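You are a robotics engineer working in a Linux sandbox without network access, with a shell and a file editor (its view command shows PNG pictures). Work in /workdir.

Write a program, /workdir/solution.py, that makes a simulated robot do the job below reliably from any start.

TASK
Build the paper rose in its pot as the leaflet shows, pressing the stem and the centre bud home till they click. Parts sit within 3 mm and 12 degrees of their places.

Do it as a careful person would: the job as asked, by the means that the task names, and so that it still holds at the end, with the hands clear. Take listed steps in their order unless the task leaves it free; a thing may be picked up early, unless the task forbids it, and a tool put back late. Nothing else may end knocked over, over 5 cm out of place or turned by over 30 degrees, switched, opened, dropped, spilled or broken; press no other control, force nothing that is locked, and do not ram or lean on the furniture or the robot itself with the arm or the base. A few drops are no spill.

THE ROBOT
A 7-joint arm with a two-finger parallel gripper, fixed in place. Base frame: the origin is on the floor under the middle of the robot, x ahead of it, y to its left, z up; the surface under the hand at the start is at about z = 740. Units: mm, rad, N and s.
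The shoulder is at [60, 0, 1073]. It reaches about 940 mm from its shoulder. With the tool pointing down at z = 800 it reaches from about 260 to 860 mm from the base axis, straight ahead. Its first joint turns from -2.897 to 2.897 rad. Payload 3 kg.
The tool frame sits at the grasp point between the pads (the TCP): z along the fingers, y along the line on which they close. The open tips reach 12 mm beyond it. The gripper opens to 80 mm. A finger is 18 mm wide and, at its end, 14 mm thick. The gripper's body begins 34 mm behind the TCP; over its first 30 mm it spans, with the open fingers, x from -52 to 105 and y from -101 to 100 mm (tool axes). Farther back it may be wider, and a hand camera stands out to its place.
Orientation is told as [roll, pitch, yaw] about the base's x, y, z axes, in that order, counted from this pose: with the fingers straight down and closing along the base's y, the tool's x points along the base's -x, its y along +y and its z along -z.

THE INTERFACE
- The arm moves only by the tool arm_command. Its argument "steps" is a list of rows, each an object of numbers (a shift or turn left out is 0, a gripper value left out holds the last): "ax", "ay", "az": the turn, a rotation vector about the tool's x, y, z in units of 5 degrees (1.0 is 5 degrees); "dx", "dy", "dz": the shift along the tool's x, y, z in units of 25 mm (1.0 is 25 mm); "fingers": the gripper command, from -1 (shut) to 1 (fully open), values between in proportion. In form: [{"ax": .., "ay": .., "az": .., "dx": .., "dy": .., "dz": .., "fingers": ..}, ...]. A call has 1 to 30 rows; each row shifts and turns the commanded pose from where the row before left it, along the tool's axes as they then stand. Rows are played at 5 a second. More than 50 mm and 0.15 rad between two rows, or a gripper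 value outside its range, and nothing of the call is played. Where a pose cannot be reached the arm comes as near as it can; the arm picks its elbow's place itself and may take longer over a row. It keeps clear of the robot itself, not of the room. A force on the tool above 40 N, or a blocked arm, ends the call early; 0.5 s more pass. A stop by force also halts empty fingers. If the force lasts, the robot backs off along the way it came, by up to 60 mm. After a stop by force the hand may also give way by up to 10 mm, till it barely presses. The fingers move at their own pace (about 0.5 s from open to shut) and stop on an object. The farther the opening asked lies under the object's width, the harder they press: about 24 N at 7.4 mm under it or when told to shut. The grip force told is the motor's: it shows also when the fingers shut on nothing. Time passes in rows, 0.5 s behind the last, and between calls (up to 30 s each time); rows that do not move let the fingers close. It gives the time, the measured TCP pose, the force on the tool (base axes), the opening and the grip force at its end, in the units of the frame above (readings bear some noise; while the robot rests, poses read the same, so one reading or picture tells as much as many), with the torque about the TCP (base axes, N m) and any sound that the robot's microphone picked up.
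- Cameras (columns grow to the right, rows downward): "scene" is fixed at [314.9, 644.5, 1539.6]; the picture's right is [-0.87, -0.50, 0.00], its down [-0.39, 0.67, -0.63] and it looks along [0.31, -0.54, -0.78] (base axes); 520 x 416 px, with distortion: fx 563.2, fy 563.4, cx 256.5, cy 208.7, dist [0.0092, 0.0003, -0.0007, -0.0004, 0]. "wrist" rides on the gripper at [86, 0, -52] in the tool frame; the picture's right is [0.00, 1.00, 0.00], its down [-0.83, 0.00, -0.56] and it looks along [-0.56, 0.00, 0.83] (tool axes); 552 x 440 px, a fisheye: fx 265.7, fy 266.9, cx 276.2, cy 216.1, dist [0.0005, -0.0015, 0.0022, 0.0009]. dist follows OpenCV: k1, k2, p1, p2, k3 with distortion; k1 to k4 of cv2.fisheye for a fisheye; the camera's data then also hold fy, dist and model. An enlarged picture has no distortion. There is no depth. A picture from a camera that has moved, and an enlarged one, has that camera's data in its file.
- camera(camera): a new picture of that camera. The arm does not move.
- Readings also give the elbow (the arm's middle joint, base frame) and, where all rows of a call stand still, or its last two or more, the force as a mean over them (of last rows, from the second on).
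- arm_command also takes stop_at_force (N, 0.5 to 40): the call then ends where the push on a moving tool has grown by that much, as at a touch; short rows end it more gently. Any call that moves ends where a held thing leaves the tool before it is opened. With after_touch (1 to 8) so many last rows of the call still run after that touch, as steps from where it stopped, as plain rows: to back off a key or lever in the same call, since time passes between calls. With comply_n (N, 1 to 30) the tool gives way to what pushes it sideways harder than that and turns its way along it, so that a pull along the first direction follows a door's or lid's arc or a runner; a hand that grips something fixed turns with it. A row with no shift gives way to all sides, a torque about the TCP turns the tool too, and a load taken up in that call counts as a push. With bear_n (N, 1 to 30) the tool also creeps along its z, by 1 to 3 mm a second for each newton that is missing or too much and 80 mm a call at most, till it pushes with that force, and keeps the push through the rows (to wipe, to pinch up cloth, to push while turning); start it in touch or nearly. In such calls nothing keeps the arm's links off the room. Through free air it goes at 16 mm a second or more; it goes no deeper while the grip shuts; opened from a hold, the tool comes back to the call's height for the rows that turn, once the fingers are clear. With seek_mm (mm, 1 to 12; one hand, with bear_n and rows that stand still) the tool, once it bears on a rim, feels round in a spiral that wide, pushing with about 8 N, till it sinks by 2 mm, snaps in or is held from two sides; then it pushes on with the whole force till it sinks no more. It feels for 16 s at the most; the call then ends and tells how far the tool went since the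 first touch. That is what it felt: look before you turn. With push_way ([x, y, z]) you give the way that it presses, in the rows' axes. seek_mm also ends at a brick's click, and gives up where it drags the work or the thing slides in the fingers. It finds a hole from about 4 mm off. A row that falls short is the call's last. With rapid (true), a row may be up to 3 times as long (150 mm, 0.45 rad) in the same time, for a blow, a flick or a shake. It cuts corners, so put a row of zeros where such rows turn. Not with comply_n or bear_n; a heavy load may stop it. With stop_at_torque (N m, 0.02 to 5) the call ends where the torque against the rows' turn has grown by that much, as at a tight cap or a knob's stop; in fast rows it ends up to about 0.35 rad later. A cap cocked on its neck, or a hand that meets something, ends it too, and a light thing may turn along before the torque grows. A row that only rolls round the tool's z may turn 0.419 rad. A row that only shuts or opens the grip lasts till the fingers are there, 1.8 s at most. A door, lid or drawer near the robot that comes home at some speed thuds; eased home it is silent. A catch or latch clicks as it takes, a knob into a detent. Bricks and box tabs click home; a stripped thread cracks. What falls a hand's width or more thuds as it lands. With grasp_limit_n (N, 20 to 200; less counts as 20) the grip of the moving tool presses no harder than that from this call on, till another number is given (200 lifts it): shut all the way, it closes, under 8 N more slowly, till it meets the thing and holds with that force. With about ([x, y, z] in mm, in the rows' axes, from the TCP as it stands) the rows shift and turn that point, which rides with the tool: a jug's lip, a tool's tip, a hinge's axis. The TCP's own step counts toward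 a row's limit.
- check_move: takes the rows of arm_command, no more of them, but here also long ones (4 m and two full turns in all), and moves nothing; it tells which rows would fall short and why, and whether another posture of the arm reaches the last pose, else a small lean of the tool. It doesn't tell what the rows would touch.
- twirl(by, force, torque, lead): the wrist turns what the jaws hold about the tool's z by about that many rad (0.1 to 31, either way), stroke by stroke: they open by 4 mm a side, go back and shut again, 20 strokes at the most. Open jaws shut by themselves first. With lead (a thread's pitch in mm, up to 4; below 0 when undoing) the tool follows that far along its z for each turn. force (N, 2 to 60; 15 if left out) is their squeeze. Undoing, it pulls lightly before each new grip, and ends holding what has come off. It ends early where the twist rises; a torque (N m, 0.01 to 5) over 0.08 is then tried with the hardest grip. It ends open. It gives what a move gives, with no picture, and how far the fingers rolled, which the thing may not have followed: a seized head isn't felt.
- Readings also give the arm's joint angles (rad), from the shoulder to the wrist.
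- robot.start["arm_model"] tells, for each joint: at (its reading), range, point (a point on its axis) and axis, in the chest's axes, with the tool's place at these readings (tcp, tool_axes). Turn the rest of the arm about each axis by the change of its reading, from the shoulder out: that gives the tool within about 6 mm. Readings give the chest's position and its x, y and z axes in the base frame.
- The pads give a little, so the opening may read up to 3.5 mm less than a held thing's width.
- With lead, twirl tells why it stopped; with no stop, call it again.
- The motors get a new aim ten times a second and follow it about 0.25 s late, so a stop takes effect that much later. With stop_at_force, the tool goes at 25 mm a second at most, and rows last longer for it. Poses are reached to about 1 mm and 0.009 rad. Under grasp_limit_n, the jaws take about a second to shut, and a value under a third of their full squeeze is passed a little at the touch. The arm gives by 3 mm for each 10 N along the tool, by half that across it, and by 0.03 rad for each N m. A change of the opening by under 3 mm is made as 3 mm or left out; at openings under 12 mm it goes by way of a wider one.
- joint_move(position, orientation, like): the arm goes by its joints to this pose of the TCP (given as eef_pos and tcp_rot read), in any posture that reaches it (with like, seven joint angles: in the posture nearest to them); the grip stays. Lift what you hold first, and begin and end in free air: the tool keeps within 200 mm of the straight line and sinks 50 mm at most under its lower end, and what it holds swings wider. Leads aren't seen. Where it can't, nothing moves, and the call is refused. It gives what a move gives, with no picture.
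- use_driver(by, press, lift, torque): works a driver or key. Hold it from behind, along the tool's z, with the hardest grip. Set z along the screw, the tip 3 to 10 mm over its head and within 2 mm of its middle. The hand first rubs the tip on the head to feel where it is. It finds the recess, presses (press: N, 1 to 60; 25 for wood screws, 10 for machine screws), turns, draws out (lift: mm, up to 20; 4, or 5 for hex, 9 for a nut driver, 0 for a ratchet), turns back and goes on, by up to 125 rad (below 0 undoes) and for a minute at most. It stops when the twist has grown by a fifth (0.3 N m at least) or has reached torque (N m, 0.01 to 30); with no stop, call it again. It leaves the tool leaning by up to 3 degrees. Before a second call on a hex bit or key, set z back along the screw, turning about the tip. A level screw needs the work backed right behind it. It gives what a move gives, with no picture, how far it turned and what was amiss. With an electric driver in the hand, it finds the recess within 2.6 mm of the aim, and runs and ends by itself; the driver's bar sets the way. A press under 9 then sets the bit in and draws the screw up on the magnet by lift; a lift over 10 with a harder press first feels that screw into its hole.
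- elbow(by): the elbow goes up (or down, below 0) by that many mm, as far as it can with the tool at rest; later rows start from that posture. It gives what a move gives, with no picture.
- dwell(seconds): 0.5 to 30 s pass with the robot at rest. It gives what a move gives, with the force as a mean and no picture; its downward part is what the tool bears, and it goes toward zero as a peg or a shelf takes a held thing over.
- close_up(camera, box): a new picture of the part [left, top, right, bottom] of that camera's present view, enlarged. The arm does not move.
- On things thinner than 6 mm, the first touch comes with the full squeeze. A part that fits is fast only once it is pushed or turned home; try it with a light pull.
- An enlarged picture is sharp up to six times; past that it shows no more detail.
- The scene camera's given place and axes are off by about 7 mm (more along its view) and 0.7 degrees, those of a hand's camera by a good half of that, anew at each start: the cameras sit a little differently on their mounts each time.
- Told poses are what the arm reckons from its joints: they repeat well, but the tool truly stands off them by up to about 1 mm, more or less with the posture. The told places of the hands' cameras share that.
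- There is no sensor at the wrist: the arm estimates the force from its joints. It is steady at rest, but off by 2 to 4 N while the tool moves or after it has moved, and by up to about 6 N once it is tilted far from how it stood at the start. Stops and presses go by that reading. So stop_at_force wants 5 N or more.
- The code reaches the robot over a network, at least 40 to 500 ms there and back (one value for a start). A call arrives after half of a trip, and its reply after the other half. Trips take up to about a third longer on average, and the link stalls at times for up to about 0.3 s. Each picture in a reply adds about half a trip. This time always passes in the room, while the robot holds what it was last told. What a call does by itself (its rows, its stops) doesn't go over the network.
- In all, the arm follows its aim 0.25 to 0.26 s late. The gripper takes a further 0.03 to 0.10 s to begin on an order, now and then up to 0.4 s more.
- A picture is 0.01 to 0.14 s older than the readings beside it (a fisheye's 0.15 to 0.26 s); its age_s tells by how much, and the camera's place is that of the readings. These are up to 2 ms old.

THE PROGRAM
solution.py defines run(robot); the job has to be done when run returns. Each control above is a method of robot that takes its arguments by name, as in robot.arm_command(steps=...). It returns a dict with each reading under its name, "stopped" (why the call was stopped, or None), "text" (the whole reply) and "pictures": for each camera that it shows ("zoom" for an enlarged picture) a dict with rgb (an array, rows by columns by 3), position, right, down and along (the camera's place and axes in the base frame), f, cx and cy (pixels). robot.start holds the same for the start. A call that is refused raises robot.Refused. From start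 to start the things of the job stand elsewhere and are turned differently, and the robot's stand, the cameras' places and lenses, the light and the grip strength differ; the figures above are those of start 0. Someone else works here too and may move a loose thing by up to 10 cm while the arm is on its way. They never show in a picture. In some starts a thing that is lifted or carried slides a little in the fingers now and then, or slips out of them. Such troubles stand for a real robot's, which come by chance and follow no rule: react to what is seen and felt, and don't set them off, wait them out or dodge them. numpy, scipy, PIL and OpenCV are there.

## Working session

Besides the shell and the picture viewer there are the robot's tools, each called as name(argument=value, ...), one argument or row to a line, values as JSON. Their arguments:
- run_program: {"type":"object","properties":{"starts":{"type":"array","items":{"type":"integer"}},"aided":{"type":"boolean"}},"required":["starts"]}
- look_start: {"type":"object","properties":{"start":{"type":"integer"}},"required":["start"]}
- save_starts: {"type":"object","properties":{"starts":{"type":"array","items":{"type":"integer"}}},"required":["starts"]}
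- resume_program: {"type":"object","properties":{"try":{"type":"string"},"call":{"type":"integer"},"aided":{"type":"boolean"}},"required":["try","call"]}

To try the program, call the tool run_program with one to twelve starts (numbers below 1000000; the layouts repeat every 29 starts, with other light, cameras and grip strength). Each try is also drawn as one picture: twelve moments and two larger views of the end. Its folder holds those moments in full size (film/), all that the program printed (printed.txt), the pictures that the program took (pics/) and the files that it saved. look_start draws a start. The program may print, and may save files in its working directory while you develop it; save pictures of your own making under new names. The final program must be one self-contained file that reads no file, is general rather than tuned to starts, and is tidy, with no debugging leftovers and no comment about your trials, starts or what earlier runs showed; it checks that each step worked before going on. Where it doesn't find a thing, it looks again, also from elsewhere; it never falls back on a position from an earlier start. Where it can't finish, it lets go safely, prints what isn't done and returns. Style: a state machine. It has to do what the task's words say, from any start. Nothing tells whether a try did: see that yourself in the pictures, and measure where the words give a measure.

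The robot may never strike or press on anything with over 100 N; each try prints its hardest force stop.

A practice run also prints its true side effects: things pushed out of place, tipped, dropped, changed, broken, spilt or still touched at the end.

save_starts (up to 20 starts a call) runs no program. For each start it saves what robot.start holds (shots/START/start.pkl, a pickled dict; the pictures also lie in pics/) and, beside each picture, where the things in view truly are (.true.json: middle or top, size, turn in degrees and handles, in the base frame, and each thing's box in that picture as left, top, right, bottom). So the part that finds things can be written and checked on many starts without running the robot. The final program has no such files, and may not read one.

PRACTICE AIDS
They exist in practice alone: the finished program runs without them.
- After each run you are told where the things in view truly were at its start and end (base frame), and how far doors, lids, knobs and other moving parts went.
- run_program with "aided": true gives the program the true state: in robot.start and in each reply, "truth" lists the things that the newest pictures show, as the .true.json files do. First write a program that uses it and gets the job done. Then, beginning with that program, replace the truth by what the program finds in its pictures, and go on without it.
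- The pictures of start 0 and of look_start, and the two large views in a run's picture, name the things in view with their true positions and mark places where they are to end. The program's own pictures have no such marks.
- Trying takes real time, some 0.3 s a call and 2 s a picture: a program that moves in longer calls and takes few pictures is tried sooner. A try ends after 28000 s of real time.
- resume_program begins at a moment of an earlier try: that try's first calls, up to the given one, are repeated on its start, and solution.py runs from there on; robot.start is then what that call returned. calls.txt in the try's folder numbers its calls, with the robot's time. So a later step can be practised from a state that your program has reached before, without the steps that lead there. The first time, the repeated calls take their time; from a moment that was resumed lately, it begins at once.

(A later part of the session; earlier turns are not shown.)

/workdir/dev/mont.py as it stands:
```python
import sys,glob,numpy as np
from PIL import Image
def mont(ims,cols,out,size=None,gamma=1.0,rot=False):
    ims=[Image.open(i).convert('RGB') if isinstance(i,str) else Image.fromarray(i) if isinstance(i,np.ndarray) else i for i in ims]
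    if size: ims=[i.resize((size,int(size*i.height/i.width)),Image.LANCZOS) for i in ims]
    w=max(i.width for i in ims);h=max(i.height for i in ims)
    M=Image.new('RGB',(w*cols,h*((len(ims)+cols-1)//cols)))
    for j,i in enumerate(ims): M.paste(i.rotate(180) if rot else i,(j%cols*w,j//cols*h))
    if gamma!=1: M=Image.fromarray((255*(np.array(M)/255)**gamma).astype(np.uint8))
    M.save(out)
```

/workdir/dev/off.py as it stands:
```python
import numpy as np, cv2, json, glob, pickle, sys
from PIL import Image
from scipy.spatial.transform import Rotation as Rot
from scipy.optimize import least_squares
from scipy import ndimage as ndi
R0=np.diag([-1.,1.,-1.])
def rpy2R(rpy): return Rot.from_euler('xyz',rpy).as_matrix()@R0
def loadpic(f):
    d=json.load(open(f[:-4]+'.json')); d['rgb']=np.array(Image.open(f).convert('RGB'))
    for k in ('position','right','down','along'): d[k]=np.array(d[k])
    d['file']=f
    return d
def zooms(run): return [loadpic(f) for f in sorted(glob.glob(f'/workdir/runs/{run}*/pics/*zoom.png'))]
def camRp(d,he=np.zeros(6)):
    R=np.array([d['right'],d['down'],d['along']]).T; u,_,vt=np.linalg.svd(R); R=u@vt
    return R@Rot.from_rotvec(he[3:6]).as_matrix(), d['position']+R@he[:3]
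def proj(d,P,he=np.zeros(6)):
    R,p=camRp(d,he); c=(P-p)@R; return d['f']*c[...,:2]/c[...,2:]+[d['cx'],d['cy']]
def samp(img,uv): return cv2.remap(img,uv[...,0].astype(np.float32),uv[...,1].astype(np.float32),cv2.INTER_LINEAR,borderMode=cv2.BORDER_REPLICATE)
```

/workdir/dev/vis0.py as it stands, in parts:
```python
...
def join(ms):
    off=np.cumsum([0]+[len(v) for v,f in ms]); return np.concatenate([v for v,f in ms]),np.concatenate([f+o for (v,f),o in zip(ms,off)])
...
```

```bash
cd /workdir; cat summ.py; python summ.py | head -150; ls pics shots shots/0 shots/0/pics; python -c "
import pickle;d=pickle.load(open('shots/0/start.pkl','rb'));print(d.keys());print(d['arm_model']);print({k:(v if k!='rgb' else v.shape) for k,v in d['pictures']['scene'].items()});print({k:(v if k!='rgb' else v.shape) for k,v in d['pictures']['wrist'].items()})"; python --version; python -c "import numpy,scipy,cv2;print(numpy.__version__,scipy.__version__,cv2.__version__)"
```

```text
import pickle, json, numpy as np
from PIL import Image
for s in range(29):
    d=pickle.load(open(f'shots/{s}/start.pkl','rb'))
    t={}
    for c in ['scene','wrist']:
        for x in json.load(open(f'shots/{s}/pics/000_{c}.true.json'))['things']: t[x['name']]=x
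    pot=t.get('plaster-filled flower pot',{}); b=t.get('rose project board',{})
    print(s,d['eef_pos'],'pot',pot.get('centre'),'board',b.get('centre'),b.get('yaw'),'stem',t['rose stem']['centre'], 'cam',d['pictures']['scene']['position'])
    odd=[(n,x.get('centre'),x.get('tilt')) if 'size' in x else x for n,x in t.items() if x.get('tilt',1)!=0 or x['foot_top_z'][0]!=749 and 'board' not in n]
    print('     ',odd, 'maxr',max(round(np.hypot(*x['centre'][:2])) for x in t.values() if 'size' in x), len(t))
for c in ['scene','wrist']:
  for k in range(3):
    ims=[pickle.load(open(f'shots/{s}/start.pkl','rb'))['pictures'][c]['rgb'] for s in range(k*12,min(29,k*12+12))]
    h=max(i.shape[0] for i in ims); w=max(i.shape[1] for i in ims)
    M=np.zeros((h*3,w*4,3),np.uint8)
    for j,i in enumerate(ims): M[j//4*h:j//4*h+i.shape[0], j%4*w:j%4*w+i.shape[1]]=i
    Image.fromarray(M).save(f'pics/m_{c}{k}.png')
0 [406.2, 100.1, 1085.5] pot [657.0, 190.0, 774.0] board [617.0, 190.0, 754.0] -90.0 stem [687.0, 295.0, 798.0] cam [ 314.9  644.5 1539.6]
      [('green calyx', [460.0, 68.0, 750.0], 0), ('centre bud', [569.0, 177.0, 757.0], 89)] maxr 809 11
1 [432.4, 147.2, 1049.3] pot None board None None stem [525.0, 588.0, 798.0] cam [-177.5  643.7 1455.7]
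      [('cream petal layer', [349.0, 438.0, 751.0], 0), ('red petal layer', [451.0, 241.0, 751.0], 0)] maxr 814 9
2 [42.4, 407.2, 1063.5] pot None board None None stem [383.0, 730.0, 798.0] cam [-242.7  818.1 1448.2]
      [('centre bud', [399.0, 696.0, 757.0], 89)] maxr 841 9
3 [332.6, 377.5, 1094.8] pot None board None None stem [687.0, 195.0, 798.0] cam [  94.9 -352.9 1487.8]
      [('deep pink petal layer', [455.0, -33.0, 751.0], 0), ('centre bud', [566.0, 97.0, 757.0], 89)] maxr 726 9
4 [456.1, -164.8, 1071.7] pot [657.0, 40.0, 774.0] board [617.0, 40.0, 754.0] -90.0 stem [687.0, 145.0, 798.0] cam [ 253.3  576.6 1574.2]
      [('deep pink petal layer', [370.0, -90.0, 751.0], 0), ('centre bud', [578.0, 69.0, 757.0], 89)] maxr 767 11
5 [512.2, -158.4, 1050.1] pot None board None None stem [737.0, 295.0, 798.0] cam [-115.6  743.1 1716.8]
      [('white petal layer', [527.0, 118.0, 756.0], 25), ('centre bud', [600.0, 225.0, 757.0], 89), {'name': 'floral cloth', 'centre': [794.0, -325.0, 766.0], 'corners': [[643.0, -258.0, 753.0], [747.0, -463.0, 758.0], [881.0, -401.0, 748.0], [830.0, -135.0, 753.0]], 'top_z': 819.0, 'own_corners': [[837.0, -369.0, 740.0], [747.0, -463.0, 758.0], [662.0, -245.0, 740.0], [809.0, -143.0, 740.0]], 'lies_open': 0.29, 'box': [123, 202, 289, 313]}] maxr 815 10
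6 [317.5, 401.6, 1016.4] pot None board None None stem [737.0, 195.0, 798.0] cam [ -15.9 -730.1 1603.3]
      [('centre bud', [597.0, 158.0, 757.0], 89)] maxr 767 9
7 [368.7, -315.2, 1109.5] pot None board None None stem [737.0, 145.0, 798.0] cam [-117.7  828.8 1552.7]
      [('centre bud', [629.0, 26.0, 757.0], 89)] maxr 835 9
8 [249.7, 453.7, 1038.1] pot [507.0, 564.0, 774.0] board [479.0, 535.0, 754.0] -45.0 stem [454.0, 659.0, 798.0] cam [ 655.7 -118.3 1490. ]
      [('green calyx', [399.0, 327.0, 750.0], 0), ('red petal layer', [430.0, 384.0, 752.0], 61), ('centre bud', [481.0, 464.0, 757.0], 89)] maxr 871 11
9 [355.2, -155.8, 1080.3] pot None board None None stem [737.0, 245.0, 798.0] cam [ 268.8  651.6 1531.9]
      [('green calyx', [493.0, 262.0, 750.0], 0), ('centre bud', [627.0, 140.0, 757.0], 89)] maxr 844 9
10 [543.2, -0.2, 1102.1] pot [657.0, 90.0, 774.0] board [617.0, 90.0, 754.0] -90.0 stem [687.0, 195.0, 798.0] cam [ 241.1  535.7 1645.2]
      [('leaf sprig', [460.0, 247.0, 752.0], 110), ('red petal layer', [403.0, -158.0, 751.0], 0), ('centre bud', [578.0, 27.0, 757.0], 89), ('rose leaflet', [868.0, 135.0, 873.0], 0)] maxr 878 12
11 [326.5, 358.6, 1097.7] pot None board None None stem [787.0, 195.0, 798.0] cam [ 372.4 1107.6 1557.3]
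      [('cream petal layer', [579.0, 301.0, 757.0], 38), ('deep pink petal layer', [525.0, -39.0, 751.0], 0), ('centre bud', [691.0, 42.0, 757.0], 89)] maxr 842 9
12 [476.1, -233.9, 1039.2] pot None board None None stem [837.0, 245.0, 798.0] cam [ 130.5  771.7 1767.2]
      [('white petal layer', [629.0, -86.0, 757.0], 30), ('deep pink petal layer', [591.0, 30.0, 751.0], 0), ('centre bud', [703.0, 157.0, 757.0], 89)] maxr 932 9
13 [434.5, 189.2, 1094.3] pot None board None None stem [419.0, 694.0, 798.0] cam [-176.6  572.3 1633.8]
      [('white petal layer', [360.0, 370.0, 751.0], 0), ('centre bud', [350.0, 570.0, 757.0], 89)] maxr 864 9
14 [428.7, 69.6, 1093.9] pot None board None None stem [454.0, 659.0, 798.0] cam [-134.7  795.8 1434.1]
      [('centre bud', [422.0, 534.0, 757.0], 89)] maxr 830 9
15 [361.1, 427.8, 1078.8] pot None board None None stem [737.0, 295.0, 798.0] cam [ 423.2 -744.8 1569.3]
      [('centre bud', [627.0, 188.0, 757.0], 89)] maxr 846 9
16 [382.5, 408.9, 1049.2] pot [436.0, 634.0, 774.0] board [408.0, 606.0, 754.0] -45.0 stem [383.0, 730.0, 798.0] cam [-509.7 1053.9 1615.9]
      [('cream petal layer', [193.0, 626.0, 757.0], 35), ('centre bud', [336.0, 605.0, 757.0], 89)] maxr 852 11
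17 [344.8, 441.2, 1065.7] pot [472.0, 599.0, 774.0] board [443.0, 571.0, 754.0] -45.0 stem [419.0, 694.0, 798.0] cam [ 681.4 -177.6 1404.3]
      [('pale pink petal layer', [409.0, 405.0, 755.0], 31), ('deep pink petal layer', [379.0, 315.0, 751.0], 0), ('centre bud', [431.0, 528.0, 757.0], 89)] maxr 837 11
18 [401.7, -270.0, 1036.9] pot None board None None stem [737.0, 245.0, 798.0] cam [ 278.4  653.5 1574.8]
      [('green calyx', [653.0, 488.0, 750.0], 0), ('cream petal layer', [571.0, 448.0, 757.0], 39), ('deep pink petal layer', [459.0, 63.0, 751.0], 0), ('centre bud', [660.0, 209.0, 757.0], 89)] maxr 850 9
19 [143.5, 351.1, 1088.9] pot None board None None stem [595.0, 518.0, 798.0] cam [ 631.1 -419.4 1895.7]
      [('green calyx', [408.0, 335.0, 750.0], 0), ('pale pink petal layer', [596.0, 158.0, 751.0], 0), ('red petal layer', [810.0, 143.0, 752.0], 59), ('centre bud', [569.0, 373.0, 757.0], 89)] maxr 823 9
20 [392.9, 119.1, 1102.9] pot [657.0, 140.0, 774.0] board [617.0, 140.0, 754.0] -90.0 stem [687.0, 245.0, 798.0] cam [ 163.9 -810.7 1542.4]
      [('leaf sprig', [460.0, 331.0, 752.0], 110), ('centre bud', [588.0, 102.0, 757.0], 89)] maxr 768 11
21 [422.4, -268.1, 1096.7] pot None board None None stem [737.0, 345.0, 798.0] cam [ 138.6  794.2 1455. ]
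      [('white petal layer', [529.0, 5.0, 757.0], 32), ('cream petal layer', [617.0, 557.0, 754.0], 18), ('centre bud', [608.0, 243.0, 757.0], 89)] maxr 831 9
22 [362.9, 426.3, 1084.6] pot None board None None stem [737.0, 195.0, 798.0] cam [ -84.2 -608.7 1667. ]
      [('white petal layer', [525.0, -71.0, 756.0], 22), ('centre bud', [634.0, 142.0, 757.0], 89)] maxr 762 9
23 [366.8, -162.8, 1060.3] pot None board None None stem [737.0, 245.0, 798.0] cam [ 420.4  713.4 1503.1]
      [('white petal layer', [481.0, 65.0, 751.0], 0), ('centre bud', [633.0, 155.0, 757.0], 89)] maxr 782 9
24 [387.2, 137.0, 1113.8] pot None board None None stem [489.0, 694.0, 798.0] cam [-228.8  727.5 1382. ]
      [('centre bud', [447.0, 584.0, 757.0], 89)] maxr 849 9
25 [254.1, 394.9, 1034.0] pot None board None None stem [687.0, 245.0, 798.0] cam [ 304.8  808.  1374.5]
      [('centre bud', [564.0, 166.0, 757.0], 89)] maxr 799 9
26 [239.9, 369.5, 1035.4] pot None board [443.0, 641.0, 754.0] -45.0 stem [419.0, 765.0, 798.0] cam [-251.6  880.9 1360. ]
      [('cream petal layer', [246.0, 609.0, 751.0], 0), ('pale pink petal layer', [403.0, 440.0, 751.0], 0), ('centre bud', [395.0, 609.0, 757.0], 89)] maxr 872 10
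27 [387.1, 136.9, 1115.1] pot [657.0, 90.0, 774.0] board [617.0, 90.0, 754.0] -90.0 stem [687.0, 195.0, 798.0] cam [ 262.4 -395.1 1575.7]
      [('leaf sprig', [459.0, 351.0, 752.0], 110), ('white petal layer', [542.0, -220.0, 756.0], 26), ('centre bud', [547.0, 115.0, 757.0], 89)] maxr 714 11
28 [327.7, 357.7, 1079.2] pot [436.0, 634.0, 774.0] board [408.0, 606.0, 754.0] -45.0 stem [383.0, 730.0, 798.0] cam [-405.   759.6 1859.6]
      [('leaf sprig', [174.0, 834.0, 752.0], 110), ('white petal layer', [379.0, 395.0, 751.0], 0), ('centre bud', [393.0, 542.0, 757.0], 89)] maxr 856 11
pics:
a.png
b.png
m_scene0.png
m_scene1.png
m_scene2.png
m_wrist0.png
m_wrist1.png
m_wrist2.png

shots:
0
1
10
11
12
13
14
15
16
17
18
19
2
20
21
22
23
24
25
26
27
28
3
4
5
6
7
8
9

shots/0:
pics
start.pkl

shots/0/pics:
000_scene.json
000_scene.png
000_scene.true.json
000_wrist.json
000_wrist.png
000_wrist.true.json
dict_keys(['stopped', 'text', 't', 'eef_pos', 'tcp_rot', 'force', 'moment', 'width', 'grip_force', 'joint angles', 'elbow', 'chest position', 'chest axes', 'pictures', 'arm_model'])
{'at': [0.27088, -0.59847, 0.00942, 2.607, 0.00593, 1.13516, 0.27611], 'range': [[-2.86234, 2.86234], [-1.72788, 1.72788], [-2.86234, 2.86234], [0.10472, 3.03687], [-2.86234, 2.86234], [-0.57596, 3.12414], [-3.64774, 2.07694]], 'point': [[60.0, 0.0, 0.0], [60.0, 0.0, 0.0], [-111.5, -47.6, 261.1], [-46.1, -28.7, 307.6], [322.1, 76.2, 219.5], [322.1, 76.2, 219.5], [406.5, 100.1, 112.3]], 'axis': [[0.0, 0.0, 1.0], [-0.2675, 0.9635, 0.0], [-0.5429, -0.1507, 0.8262], [-0.275, 0.9614, -0.0053], [0.8714, 0.2469, -0.4239], [-0.2726, 0.9621, 0.0], [-0.002, -0.0005, -1.0]], 'slides': [False, False, False, False, False, False, False], 'tcp': [406.3, 100.0, 12.3], 'tool_axes': [[-1.0, 0.0, 0.002], [0.0, 1.0, -0.0005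], [-0.002, -0.0005, -1.0]]}
{'position': array([ 314.9,  644.5, 1539.6]), 'right': array([-0.8661, -0.4998,  0.    ]), 'down': array([-0.3887,  0.6736, -0.6287]), 'along': array([ 0.3142, -0.5445, -0.7777]), 'f': 563.2, 'cx': 256.5, 'cy': 208.7, 'fy': 563.4, 'dist': array([ 0.0092,  0.0003, -0.0007, -0.0004,  0.    ]), 'model': 'radial', 'age_s': 0.125, 'rgb': (416, 520, 3)}
{'position': array([ 320.6,   99.8, 1136.6]), 'right': array([2.e-04, 1.e+00, 3.e-04]), 'down': array([ 8.278e-01, -3.000e-04,  5.609e-01]), 'along': array([ 5.609e-01,  2.000e-04, -8.279e-01]), 'f': 265.7, 'cx': 276.2, 'cy': 216.1, 'fy': 266.9, 'dist': array([ 0.0005, -0.0015,  0.0022,  0.0009]), 'model': 'fisheye', 'age_s': 0.173, 'rgb': (440, 552, 3)}
Python 3.13.15
2.3.5 1.16.1 4.12.0
```

View /workdir/pics/m_scene0.png

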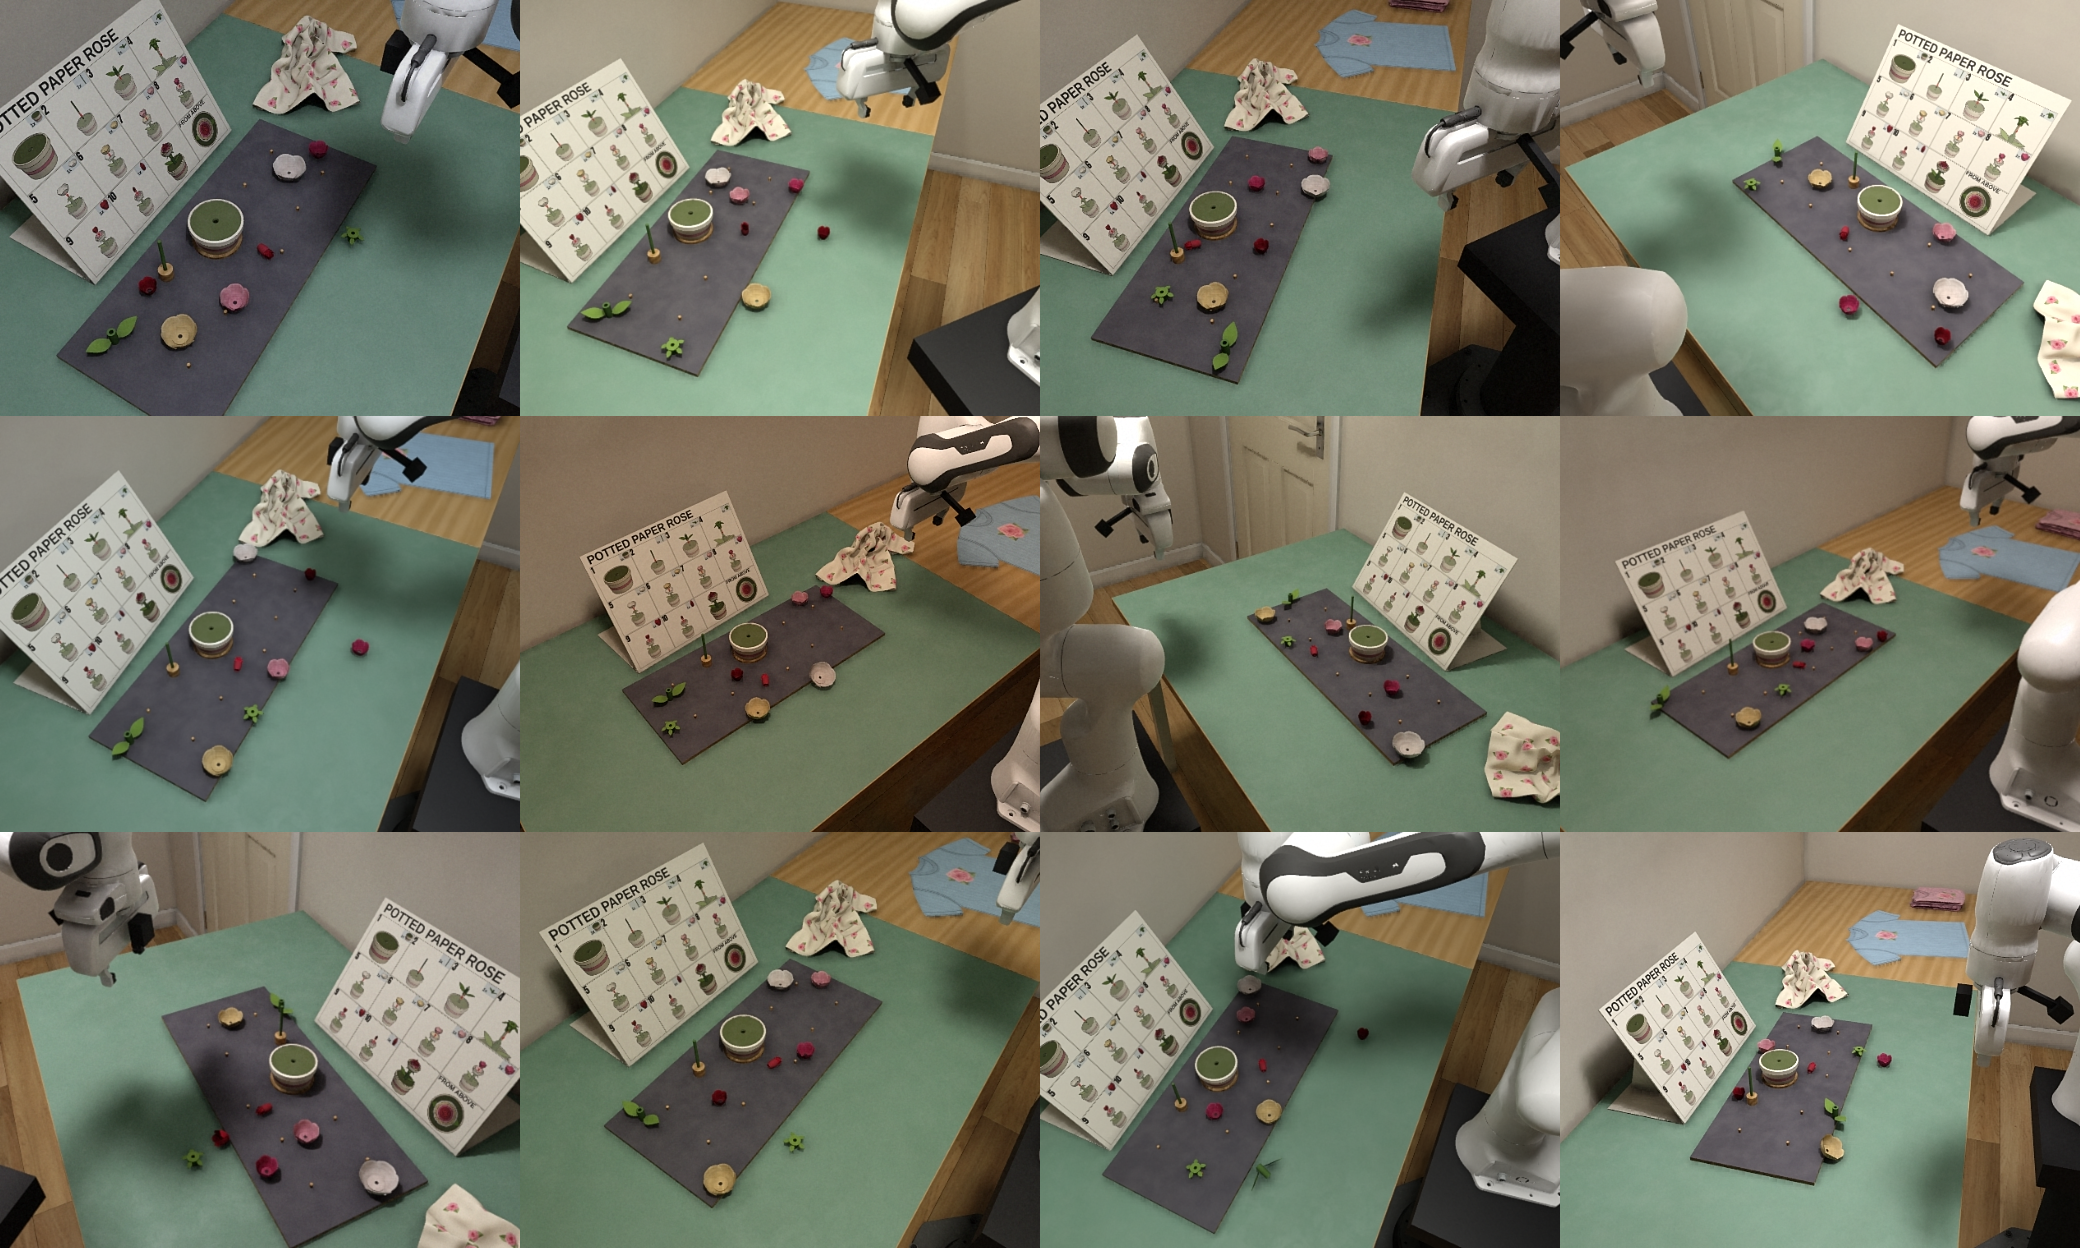

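```bash
cd /workdir; python - <<'E'
import json,numpy as np,pickle
print(json.dumps(json.load(open('shots/10/pics/000_scene.true.json')))[:2500])
print(json.dumps(json.load(open('shots/10/pics/000_wrist.true.json')))[-1800:])
for s in range(29):
    t={}
    for c in ['scene','wrist']:
        for x in json.load(open(f'shots/{s}/pics/000_{c}.true.json'))['things']: t[x['name']]=x
    st=np.array(t['rose stem']['centre'][:2]); yaw=np.radians(-45 if st[1]>450 else -90)
    R=np.array([[np.cos(yaw),-np.sin(yaw)],[np.sin(yaw),np.cos(yaw)]]); pot=st-R@[-105,30]
    o=[]
    for n in ['leaf sprig','green calyx','white petal layer','cream petal layer','pale pink petal layer','deep pink petal layer','red petal layer','centre bud']:
        if n in t:
            x=t[n]; q=(np.array(x['centre'][:2])-pot)@R; o.append('%s(%d,%d%s r%d)'%(n[:2],q[0],q[1],' t%d'%x['tilt'] if x['tilt'] else '',np.hypot(x['centre'][0]-60,x['centre'][1])))
        else: o.append(n[:2]+'?')
    print(s,pot.round(),'r%d'%np.hypot(pot[0]-60,pot[1]),' '.join(o))
E
```

```text
{"time_s": 0.0, "things": [{"name": "leaf sprig", "centre": [460.0, 247.0, 752.0], "size": [88.0, 24.0, 30.0], "yaw": -105.0, "tilt": 110, "foot_top_z": [735.0, 768.0], "box": [211, 326, 242, 359]}, {"name": "green calyx", "centre": [577.0, 305.0, 759.0], "size": [39.0, 41.0, 20.0], "yaw": 157.0, "tilt": 0, "foot_top_z": [749.0, 769.0], "box": [146, 327, 166, 346]}, {"name": "white petal layer", "centre": [722.0, -173.0, 760.0], "size": [60.0, 60.0, 22.0], "yaw": 152.0, "tilt": 0, "foot_top_z": [749.0, 771.0], "box": [197, 143, 221, 164]}, {"name": "cream petal layer", "centre": [506.0, 132.0, 760.0], "size": [52.0, 52.0, 22.0], "yaw": 116.0, "tilt": 0, "foot_top_z": [749.0, 771.0], "box": [216, 268, 242, 292]}, {"name": "pale pink petal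 layer", "centre": [681.0, -81.0, 760.0], "size": [43.0, 43.0, 22.0], "yaw": -132.0, "tilt": 0, "foot_top_z": [749.0, 771.0], "box": [197, 175, 215, 191]}, {"name": "deep pink petal layer", "centre": [611.0, 180.0, 760.0], "size": [35.0, 35.0, 22.0], "yaw": 151.0, "tilt": 0, "foot_top_z": [749.0, 771.0], "box": [165, 271, 183, 287]}, {"name": "red petal layer", "centre": [403.0, -158.0, 751.0], "size": [26.0, 26.0, 22.0], "yaw": 92.0, "tilt": 0, "foot_top_z": [740.0, 762.0], "box": [317, 196, 329, 208]}, {"name": "rose stem", "centre": [687.0, 195.0, 798.0], "size": [6.0, 6.0, 98.0], "yaw": -90.0, "tilt": 0, "foot_top_z": [749.0, 847.0], "box": [132, 251, 142, 272]}, {"name": "centre bud", "centre": [578.0, 27.0, 757.0], "size": [17.0, 17.0, 31.0], "yaw": 126.0, "tilt": 89, "foot_top_z": [749.0, 766.0], "box": [218, 227, 227, 240]}, {"name": "plaster-filled flower pot", "centre": [657.0, 90.0, 774.0], "size": [92.0, 92.0, 50.0], "yaw": -90.0, "tilt": 0, "foot_top_z": [749.0, 799.0], "box": [155, 214, 197, 256]}, {"name": "rose project board", "centre": [617.0, 90.0, 754.0], "size": [600.0, 260.0, 29.0], "yaw": -90.0, "tilt": 0, "foot_top_z": [740.0, 769.0], "box": [62, 150, 298, 402]}, {"name": "rose leaflet", "centre": [868.0, 135.0, 873.0], "size": [420.0, 193.0, 265.0], "yaw": -88.0, "tilt": 0, "foot_top_z": [740.0, 1005.0], "box": [-10, 78, 173, 320]}]}
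749.0, 769.0], "box": [437, 138, 457, 162]}, {"name": "white petal layer", "centre": [722.0, -173.0, 760.0], "size": [60.0, 60.0, 22.0], "yaw": 152.0, "tilt": 0, "foot_top_z": [749.0, 771.0], "box": [166, 202, 197, 232]}, {"name": "cream petal layer", "centre": [506.0, 132.0, 760.0], "size": [52.0, 52.0, 22.0], "yaw": 116.0, "tilt": 0, "foot_top_z": [749.0, 771.0], "box": [347, 77, 386, 117]}, {"name": "pale pink petal layer", "centre": [681.0, -81.0, 760.0], "size": [43.0, 43.0, 22.0], "yaw": -132.0, "tilt": 0, "foot_top_z": [749.0, 771.0], "box": [215, 185, 242, 211]}, {"name": "deep pink petal layer", "centre": [611.0, 180.0, 760.0], "size": [35.0, 35.0, 22.0], "yaw": 151.0, "tilt": 0, "foot_top_z": [749.0, 771.0], "box": [374, 152, 397, 174]}, {"name": "red petal layer", "centre": [403.0, -158.0, 751.0], "size": [26.0, 26.0, 22.0], "yaw": 92.0, "tilt": 0, "foot_top_z": [740.0, 762.0], "box": [154, 19, 180, 43]}, {"name": "rose stem", "centre": [687.0, 195.0, 798.0], "size": [6.0, 6.0, 98.0], "yaw": -90.0, "tilt": 0, "foot_top_z": [749.0, 847.0], "box": [383, 201, 402, 231]}, {"name": "centre bud", "centre": [578.0, 27.0, 757.0], "size": [17.0, 17.0, 31.0], "yaw": 126.0, "tilt": 89, "foot_top_z": [749.0, 766.0], "box": [284, 128, 304, 146]}, {"name": "plaster-filled flower pot", "centre": [657.0, 90.0, 774.0], "size": [92.0, 92.0, 50.0], "yaw": -90.0, "tilt": 0, "foot_top_z": [749.0, 799.0], "box": [304, 161, 362, 220]}, {"name": "rose project board", "centre": [617.0, 90.0, 754.0], "size": [600.0, 260.0, 29.0], "yaw": -90.0, "tilt": 0, "foot_top_z": [740.0, 769.0], "box": [135, 88, 498, 224]}, {"name": "rose leaflet", "centre": [868.0, 135.0, 873.0], "size": [420.0, 193.0, 265.0], "yaw": -88.0, "tilt": 0, "foot_top_z": [740.0, 1005.0], "box": [225, 228, 464, 393]}]}
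0 [657. 190.] r626 le(-238,29 r758) gr(121,-197 r405) wh(195,-35 r562) cr(-183,-51 r660) pa(-92,-93 r577) de(266,-60 r542) re(-143,36 r715) ce(12,-88 t89 r538)
1 [578. 493.] r714 le(-253,32 r783) gr(-276,-114 r653) wh(172,22 r761) cr(-123,-200 r524) pa(126,-54 r676) de(209,-163 r596) re(88,-267 r459) ce(29,-110 r606)
2 [436. 635.] r737 le(-259,-134 r729) gr(-196,13 r821) wh(159,-166 r548) cr(-175,-74 r733) pa(268,-142 r578) de(129,-40 r675) re(-39,-114 r640) ce(-69,17 t89 r774)
3 [657.  90.] r603 le(-295,-41 r675) gr(-244,-152 r555) wh(229,-50 r564) cr(-157,-25 r622) pa(128,58 r657) de(122,-202 r396) re(275,-130 r502) ce(-7,-91 t89 r515)
4 [657.  40.] r598 le(-272,11 r683) gr(-122,-163 r463) wh(276,72 r710) cr(-235,-156 r518) pa(-7,-162 r437) de(129,-287 r322) re(281,-103 r549) ce(-29,-79 t89 r522)
5 [707. 190.] r674 le(-229,-7 r764) gr(-276,-87 r727) wh(71,-180 t25 r481) cr(-104,-169 r561) pa(213,58 r706) de(287,33 r687) re(-78,-57 r647) ce(-35,-107 t89 r585)
6 [707.  90.] r653 le(-288,-39 r715) gr(-130,-144 r549) wh(290,-127 r557) cr(-259,-136 r617) pa(-117,-18 r661) de(142,-44 r605) re(184,-152 r503) ce(-68,-110 t89 r559)
7 [707.  40.] r648 le(-293,59 r780) gr(-84,-116 r545) wh(170,3 r663) cr(-206,-132 r570) pa(182,-149 r517) de(83,-44 r604) re(244,-162 r526) ce(13,-78 t89 r569)
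8 [507. 564.] r719 le(-196,80 r843) gr(90,-243 r471) wh(266,8 r746) cr(-207,-40 r734) pa(136,-48 r668) de(168,-143 r577) re(72,-181 t61 r533) ce(51,-88 t89 r626)
9 [707. 140.] r661 le(-248,42 r790) gr(-122,-214 r506) wh(203,50 r700) cr(-262,-156 r633) pa(262,-24 r634) de(57,-116 r537) re(-136,-49 r657) ce(0,-80 t89 r584)
10 [657.  90.] r603 le(-157,-197 t110 r470) gr(-215,-79 r600) wh(263,64 r684) cr(-42,-151 r465) pa(171,23 r626) de(-90,-45 r579) re(247,-254 r377) ce(62,-79 t89 r518)
11 [757.  90.] r702 le(-108,-164 r568) gr(142,-166 r533) wh(241,-43 r671) cr(-211,-178 t38 r599) pa(98,68 r765) de(129,-232 r466) re(-100,63 r783) ce(47,-66 t89 r632)
12 [807. 140.] r760 le(-211,56 r876) gr(88,-48 r700) wh(226,-178 t30 r575) cr(-264,-105 r757) pa(25,-155 r602) de(109,-216 r531) re(256,17 r773) ce(-17,-104 t89 r661)
13 [472. 599.] r726 le(-182,-49 r735) gr(-208,54 r840) wh(82,-240 r476) cr(-273,-105 r731) pa(276,76 r804) de(266,-113 r615) re(105,8 r723) ce(-66,-106 t89 r639)
14 [507. 564.] r719 le(-173,44 r801) gr(-160,-79 r679) wh(271,-15 r724) cr(-117,-158 r591) pa(267,-136 r607) de(109,-151 r563) re(106,-49 r665) ce(-39,-81 t89 r645)
15 [707. 190.] r674 le(-151,-93 r649) gr(-134,74 r790) wh(184,-46 r601) cr(-293,-70 r751) pa(131,68 r718) de(273,-128 r525) re(171,-163 r484) ce(1,-80 t89 r597)
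16 [436. 635.] r737 le(-274,-158 r720) gr(-295,-25 r839) wh(259,6 r725) cr(-165,-177 t35 r639) pa(158,-156 r558) de(185,-59 r654) re(289,-139 r584) ce(-49,-91 t89 r664)
17 [472. 599.] r726 le(1,-153 r575) gr(110,80 r795) wh(192,56 r773) cr(-109,-158 r606) pa(92,-181 t31 r534) de(134,-266 r448) re(284,-107 r625) ce(20,-78 t89 r645)
18 [707. 140.] r661 le(-199,73 r795) gr(-348,-53 r767) wh(286,-126 r541) cr(-308,-135 t39 r679) pa(-26,-137 r536) de(76,-248 r403) re(209,-51 r599) ce(-69,-46 t89 r635)
19 [648. 423.] r724 le(-292,43 r778) gr(-107,-231 r483) wh(162,-27 r741) cr(-85,-23 r692) pa(150,-223 r558) de(152,-158 r618) re(312,-83 t59 r763) ce(-20,-90 t89 r631)
20 [657. 140.] r613 le(-191,-197 t110 r519) gr(-14,-115 r506) wh(208,49 r650) cr(-102,72 r711) pa(258,-59 r550) de(187,-119 r480) re(87,-45 r554) ce(37,-69 t89 r537)
21 [707. 240.] r690 le(117,-70 r589) gr(-178,-163 r639) wh(235,-178 t32 r469) cr(-317,-89 t18 r787) pa(212,57 r705) de(112,41 r700) re(117,-167 r495) ce(-3,-99 t89 r599)
22 [707.  90.] r653 le(-273,-157 r609) gr(-124,-126 r562) wh(161,-182 t22 r470) cr(-259,-52 r688) pa(128,48 r697) de(296,-128 r558) re(264,-58 r614) ce(-52,-73 t89 r591)
23 [707. 140.] r661 le(-277,-45 r731) gr(-247,-167 r615) wh(74,-226 r425) cr(-175,-69 r657) pa(-92,-94 r599) de(208,-147 r504) re(181,71 r720) ce(-15,-74 t89 r593)
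24 [542. 599.] r768 le(44,-126 r638) gr(221,-67 r710) wh(187,22 r793) cr(-255,-75 r767) pa(286,-92 r701) de(150,-136 r631) re(-187,-20 r790) ce(-56,-77 t89 r700)
25 [657. 140.] r613 le(-233,50 r746) gr(-124,-162 r508) wh(278,47 r659) cr(-158,-51 r621) pa(146,47 r645) de(239,-118 r489) re(-188,-115 r582) ce(-26,-93 t89 r530)
26 [472. 670.] r786 le(-225,-61 r813) gr(-99,-33 r783) wh(186,-104 r660) cr(-117,-202 r636) pa(113,-211 r557) de(108,7 r775) re(289,5 r778) ce(-11,-97 t89 r695)
27 [657.  90.] r603 le(-261,-197 t110 r531) gr(-152,-9 r634) wh(310,-115 t26 r529) cr(-274,-56 r651) pa(213,-48 r562) de(216,-140 r474) re(-90,-24 r599) ce(-25,-110 t89 r500)
28 [436. 635.] r737 le(-326,-44 t110 r841) gr(-237,10 r838) wh(129,-209 r507) cr(-108,-52 r723) pa(109,63 r781) de(208,68 r783) re(283,-144 r578) ce(35,-95 t89 r636)
```

```bash
cd /workdir; cat dev/e4c.py; cat dev/e5.py; ls runs/015_start1 runs/015_start1/film; head -50 runs/015_start1/calls.txt
```

```text
def run(robot):
    A=Arm(robot); T={t['name']:t for t in robot.start['truth']}
    pot=np.array([657,190,797.])
    def look(P,az,el,dist,rad,tag):
        R=rpy2R([0,0,az]); e=np.radians(el)
        p=A.aim(P,dist,R,(-np.cos(e),0,np.sin(e)))
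        if np.linalg.norm(p[:2]-A.p[:2])>150: A.go([A.p[0],A.p[1],920]); A.go([p[0],p[1],920],R)
        A.go(p,R); A.zoom(P,rad,tag)
    for n,azs in [('leaf sprig',(-0.6,-0.1,0.5)),('cream petal layer',(-0.42,0,.42)),('pale pink petal layer',(-.42,0,.42))]:
        P=np.array(T[n]['centre']); rad=max(T[n]['size'])*0.62
        for az in azs: look(P,az,80,190,rad,n)
        for az in azs[::-1]: look(P,az,55,180,rad,n)
        for az in azs: look(P,az,26,200,rad,n) if n!='centre bud' else look(P,az,38,200,rad,n)
        A.go([A.p[0],A.p[1],930])
    A.save()
def run(robot):
    A=Arm(robot); T={t['name']:t for t in robot.start['truth']}
    pot=np.array([578,493,797.])
    for yaw,pitch,roll,dist,dirt in [(0,0,0,200,(-.3,0,1)),(0,0,0,300,(-.3,0,1)),(0.8,0,0,200,(-.3,0,1)),(1.57,0,0,200,(-.3,0,1)),(1.57,0,0,260,(-.8,0.2,1)),(0,0.3,0,200,(-.5,0,1)),
          (-0.8,0,0,200,(-.3,0,1)),(-1.57,0,0,200,(-.3,0,1)),(0,-0.3,0,220,(-.3,0,1)),(0,0,0,260,(-1.2,0,1))]:
        R=Rot.from_euler('z',np.pi/4).as_matrix()@rpy2R([roll,pitch,yaw]); p=A.aim(pot,dist,R,dirt)
        A.go([A.p[0],A.p[1],max(A.p[2],930)]); A.go([p[0],p[1],max(p[2],930)],R); A.go(p,R); A.zoom(pot,52,'pot')
    def look(P,az,el,dist,rad,tag):
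        R=rpy2R([0,0,az]); e=np.radians(el)
        p=A.aim(P,dist,R,(-np.cos(e),0,np.sin(e)))
        if np.linalg.norm(p[:2]-A.p[:2])>150: A.go([A.p[0],A.p[1],920]); A.go([p[0],p[1],920],R)
        A.go(p,R); A.zoom(P,rad,tag)
    for n,azs in [('red petal layer',(0.1,0.52,0.94)),('centre bud',(0.4,0.8,1.2)),('leaf sprig',(0.2,0.9,1.6)),('rose stem',(0.6,1.2))]:
        P=np.array(T[n]['centre']); rad=max(T[n]['size'])*0.66
        for az in azs: look(P,az,88,190,rad,n)
        for az in azs[::-1]: look(P,az,55,180,rad,n)
        for az in azs: look(P,az,24,200,rad,n)
        A.go([A.p[0],A.p[1],930])
    A.save()
runs/015_start1:
calls.txt
film
film.png
log.pkl
pics
printed.txt
solution.py

runs/015_start1/film:
00_0s.png
01_21s.png
02_33s.png
03_54s.png
04_71s.png
05_83s.png
06_100s.png
07_112s.png
08_132s.png
09_155s.png
10_172s.png
11_201s.png
1 3.0 s arm_command
2 4.2 s arm_command
3 8.1 s arm_command
4 9.6 s arm_command
5 10.6 s arm_command
6 11.8 s arm_command
7 14.7 s arm_command
8 15.9 s arm_command
9 19.5 s arm_command
10 20.7 s arm_command
11 25.3 s arm_command
12 26.7 s arm_command
13 27.7 s arm_command
14 28.9 s arm_command
15 33.2 s arm_command
16 34.6 s arm_command
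17 35.6 s arm_command
18 36.8 s arm_command
19 40.7 s arm_command
20 42.0 s arm_command
21 45.2 s arm_command
22 45.3 s close_up
23 45.5 s close_up
24 47.9 s arm_command
25 48.9 s arm_command
26 49.7 s arm_command
27 50.5 s arm_command
28 51.3 s arm_command
29 52.0 s arm_command
30 52.9 s arm_command
31 54.2 s arm_command
32 55.6 s arm_command
33 57.2 s dwell
34 57.3 s close_up
35 57.4 s close_up
36 58.7 s arm_command
37 58.8 s close_up
38 58.9 s close_up
39 59.0 s close_up
40 60.3 s arm_command
41 62.6 s arm_command
42 62.9 s close_up
43 63.0 s close_up
44 63.9 s arm_command
45 64.8 s arm_command
46 65.8 s arm_command
47 65.9 s close_up
48 66.1 s close_up
49 66.9 s arm_command
50 67.9 s arm_command
```

```bash
cd /workdir/dev; python - <<'E'
from off import *
from mont import mont
z8=zooms('008'); z9=zooms('009')
mont([d['rgb'] for d in z9[9:18]+z8[19:28]],6,'../pics/a.png',size=330,gamma=.7,rot=True)
E
```

```text
(no output)
```

View /workdir/pics/a.png

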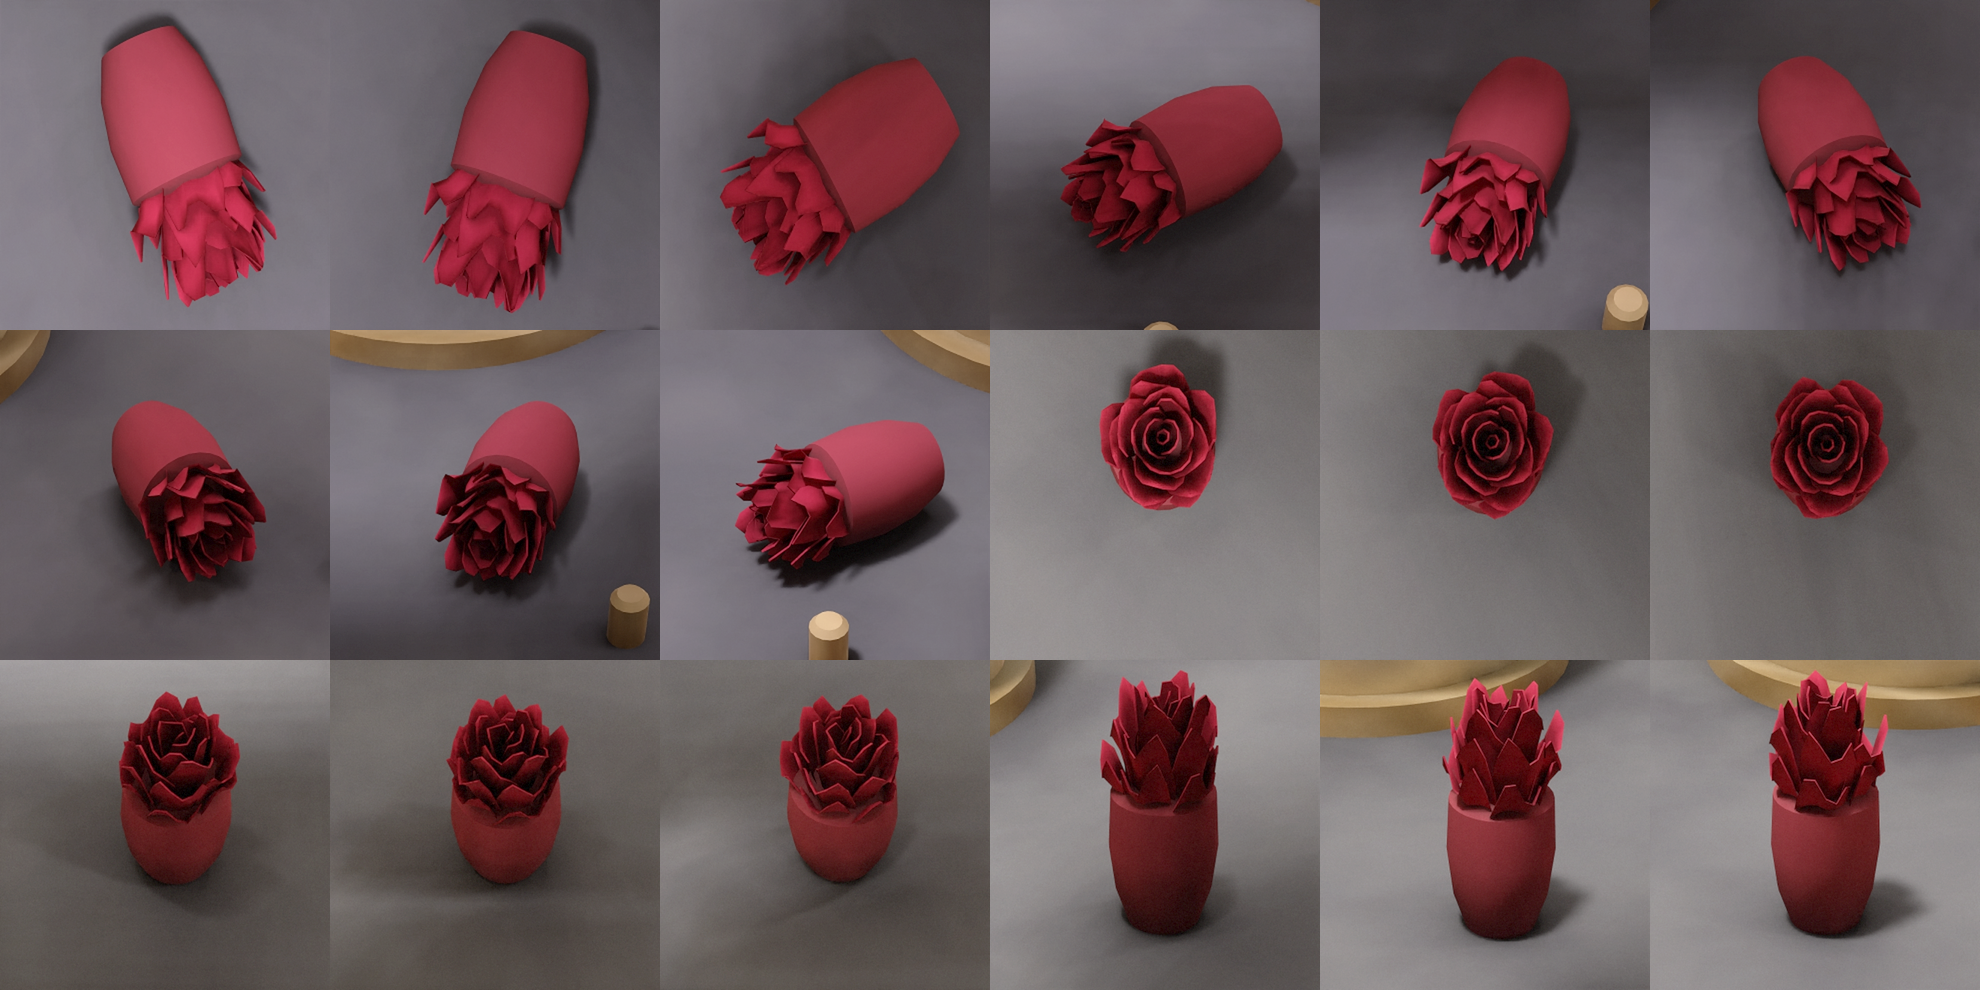

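```bash
cd /workdir/dev; ls ../runs/006_start0/pics ../runs/005_start0/pics| head -60; python - <<'E'
from off import *
from mont import mont
L=pickle.load(open('../runs/015_start1/log.pkl','rb'))
print([(l['tag'],l['width']) for l in L])
mont([l['pic']['rgb'] for l in L][:15],5,'../pics/a.png',size=400,gamma=.6,rot=True)
for s in range(0,29,4):
    d=pickle.load(open(f'../shots/{s}/start.pkl','rb')); w=d['pictures']['wrist']; R=rpy2R(d['tcp_rot'])
    print(d['chest position'],d['arm_model']['point'][0],(R.T@(w['position']-d['eef_pos'])).round(1),(R.T@w['along']).round(3),w['f'],w['rgb'].shape,d['pictures']['scene']['rgb'].shape,d['pictures']['scene']['f'],d['pictures']['scene']['dist'])
E
```

```text
../runs/005_start0/pics:
000_scene.json
000_scene.png
000_wrist.json
000_wrist.png
004_wrist.json
004_wrist.png
008_wrist.json
008_wrist.png
010_zoom.json
010_zoom.png
011_zoom.json
011_zoom.png
012_zoom.json
012_zoom.png
014_zoom.json
014_zoom.png
016_zoom.json
016_zoom.png
017_zoom.json
017_zoom.png
019_zoom.json
019_zoom.png
020_zoom.json
020_zoom.png
021_zoom.json
021_zoom.png
023_zoom.json
023_zoom.png
024_zoom.json
024_zoom.png
025_zoom.json
025_zoom.png

../runs/006_start0/pics:
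000_scene.json
000_scene.png
000_wrist.json
000_wrist.png
003_zoom.json
003_zoom.png
006_zoom.json
006_zoom.png
010_zoom.json
010_zoom.png
014_zoom.json
014_zoom.png
015_zoom.json
015_zoom.png
017_zoom.json
017_zoom.png
018_zoom.json
018_zoom.png
021_zoom.json
021_zoom.png
022_zoom.json
022_zoom.png
024_zoom.json
024_zoom.png
025_zoom.json
[('green calyx', 35.9), ('green calyx', 35.2), ('green calyx', 38.9), ('green calyx', 35.2), ('centre bud', 15.6), ('centre bud', 15.8), ('centre bud', 16.1), ('centre bud', 16.1), ('centre bud', 0.0)]
[0.0, 0.0, 1073.0] [60.0, 0.0, 0.0] [ 85.7  -0.3 -50.9] [-0.563  0.     0.827] 265.7 (440, 552, 3) (416, 520, 3) 563.2 [ 0.0092  0.0003 -0.0007 -0.0004  0.    ]
[0.1, 0.1, 1073.0] [60.0, 0.0, 0.0] [ 86.2   0.7 -51. ] [-0.564  0.001  0.826] 265.7 (440, 552, 3) (416, 520, 3) 484.7 [ 0.0092  0.0003 -0.0007 -0.0004  0.    ]
[0.0, -0.2, 1072.9] [60.0, 0.0, 0.0] [ 86.5   0.7 -51.2] [-0.562  0.001  0.827] 265.7 (440, 552, 3) (416, 520, 3) 514.1 [ 0.0092  0.0003 -0.0007 -0.0004  0.    ]
[0.1, 0.1, 1073.0] [60.0, 0.0, 0.0] [ 86.6   0.7 -51.2] [-0.561  0.001  0.828] 265.7 (440, 552, 3) (416, 520, 3) 563.2 [ 0.0092  0.0003 -0.0007 -0.0004  0.    ]
[0.1, 0.0, 1072.8] [60.0, 0.0, 0.0] [ 87.1   0.2 -51.1] [-0.562 -0.001  0.827] 265.7 (440, 552, 3) (416, 520, 3) 563.2 [ 0.0092  0.0003 -0.0007 -0.0004  0.    ]
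[0.1, 0.0, 1073.1] [60.0, 0.0, 0.0] [ 86.2   0.6 -51.3] [-0.563  0.     0.827] 265.7 (440, 552, 3) (416, 520, 3) 563.2 [ 0.0092  0.0003 -0.0007 -0.0004  0.    ]
[-0.1, 0.1, 1073.0] [60.0, 0.0, 0.0] [ 86.6   0.5 -51.4] [-0.562 -0.002  0.827] 265.7 (440, 552, 3) (416, 520, 3) 508.2 [ 0.0092  0.0003 -0.0007 -0.0004  0.    ]
[0.1, 0.1, 1073.2] [60.0, 0.0, 0.0] [ 87.   -0.2 -51.1] [-0.563 -0.001  0.827] 265.7 (440, 552, 3) (416, 520, 3) 563.2 [ 0.0092  0.0003 -0.0007 -0.0004  0.    ]
```

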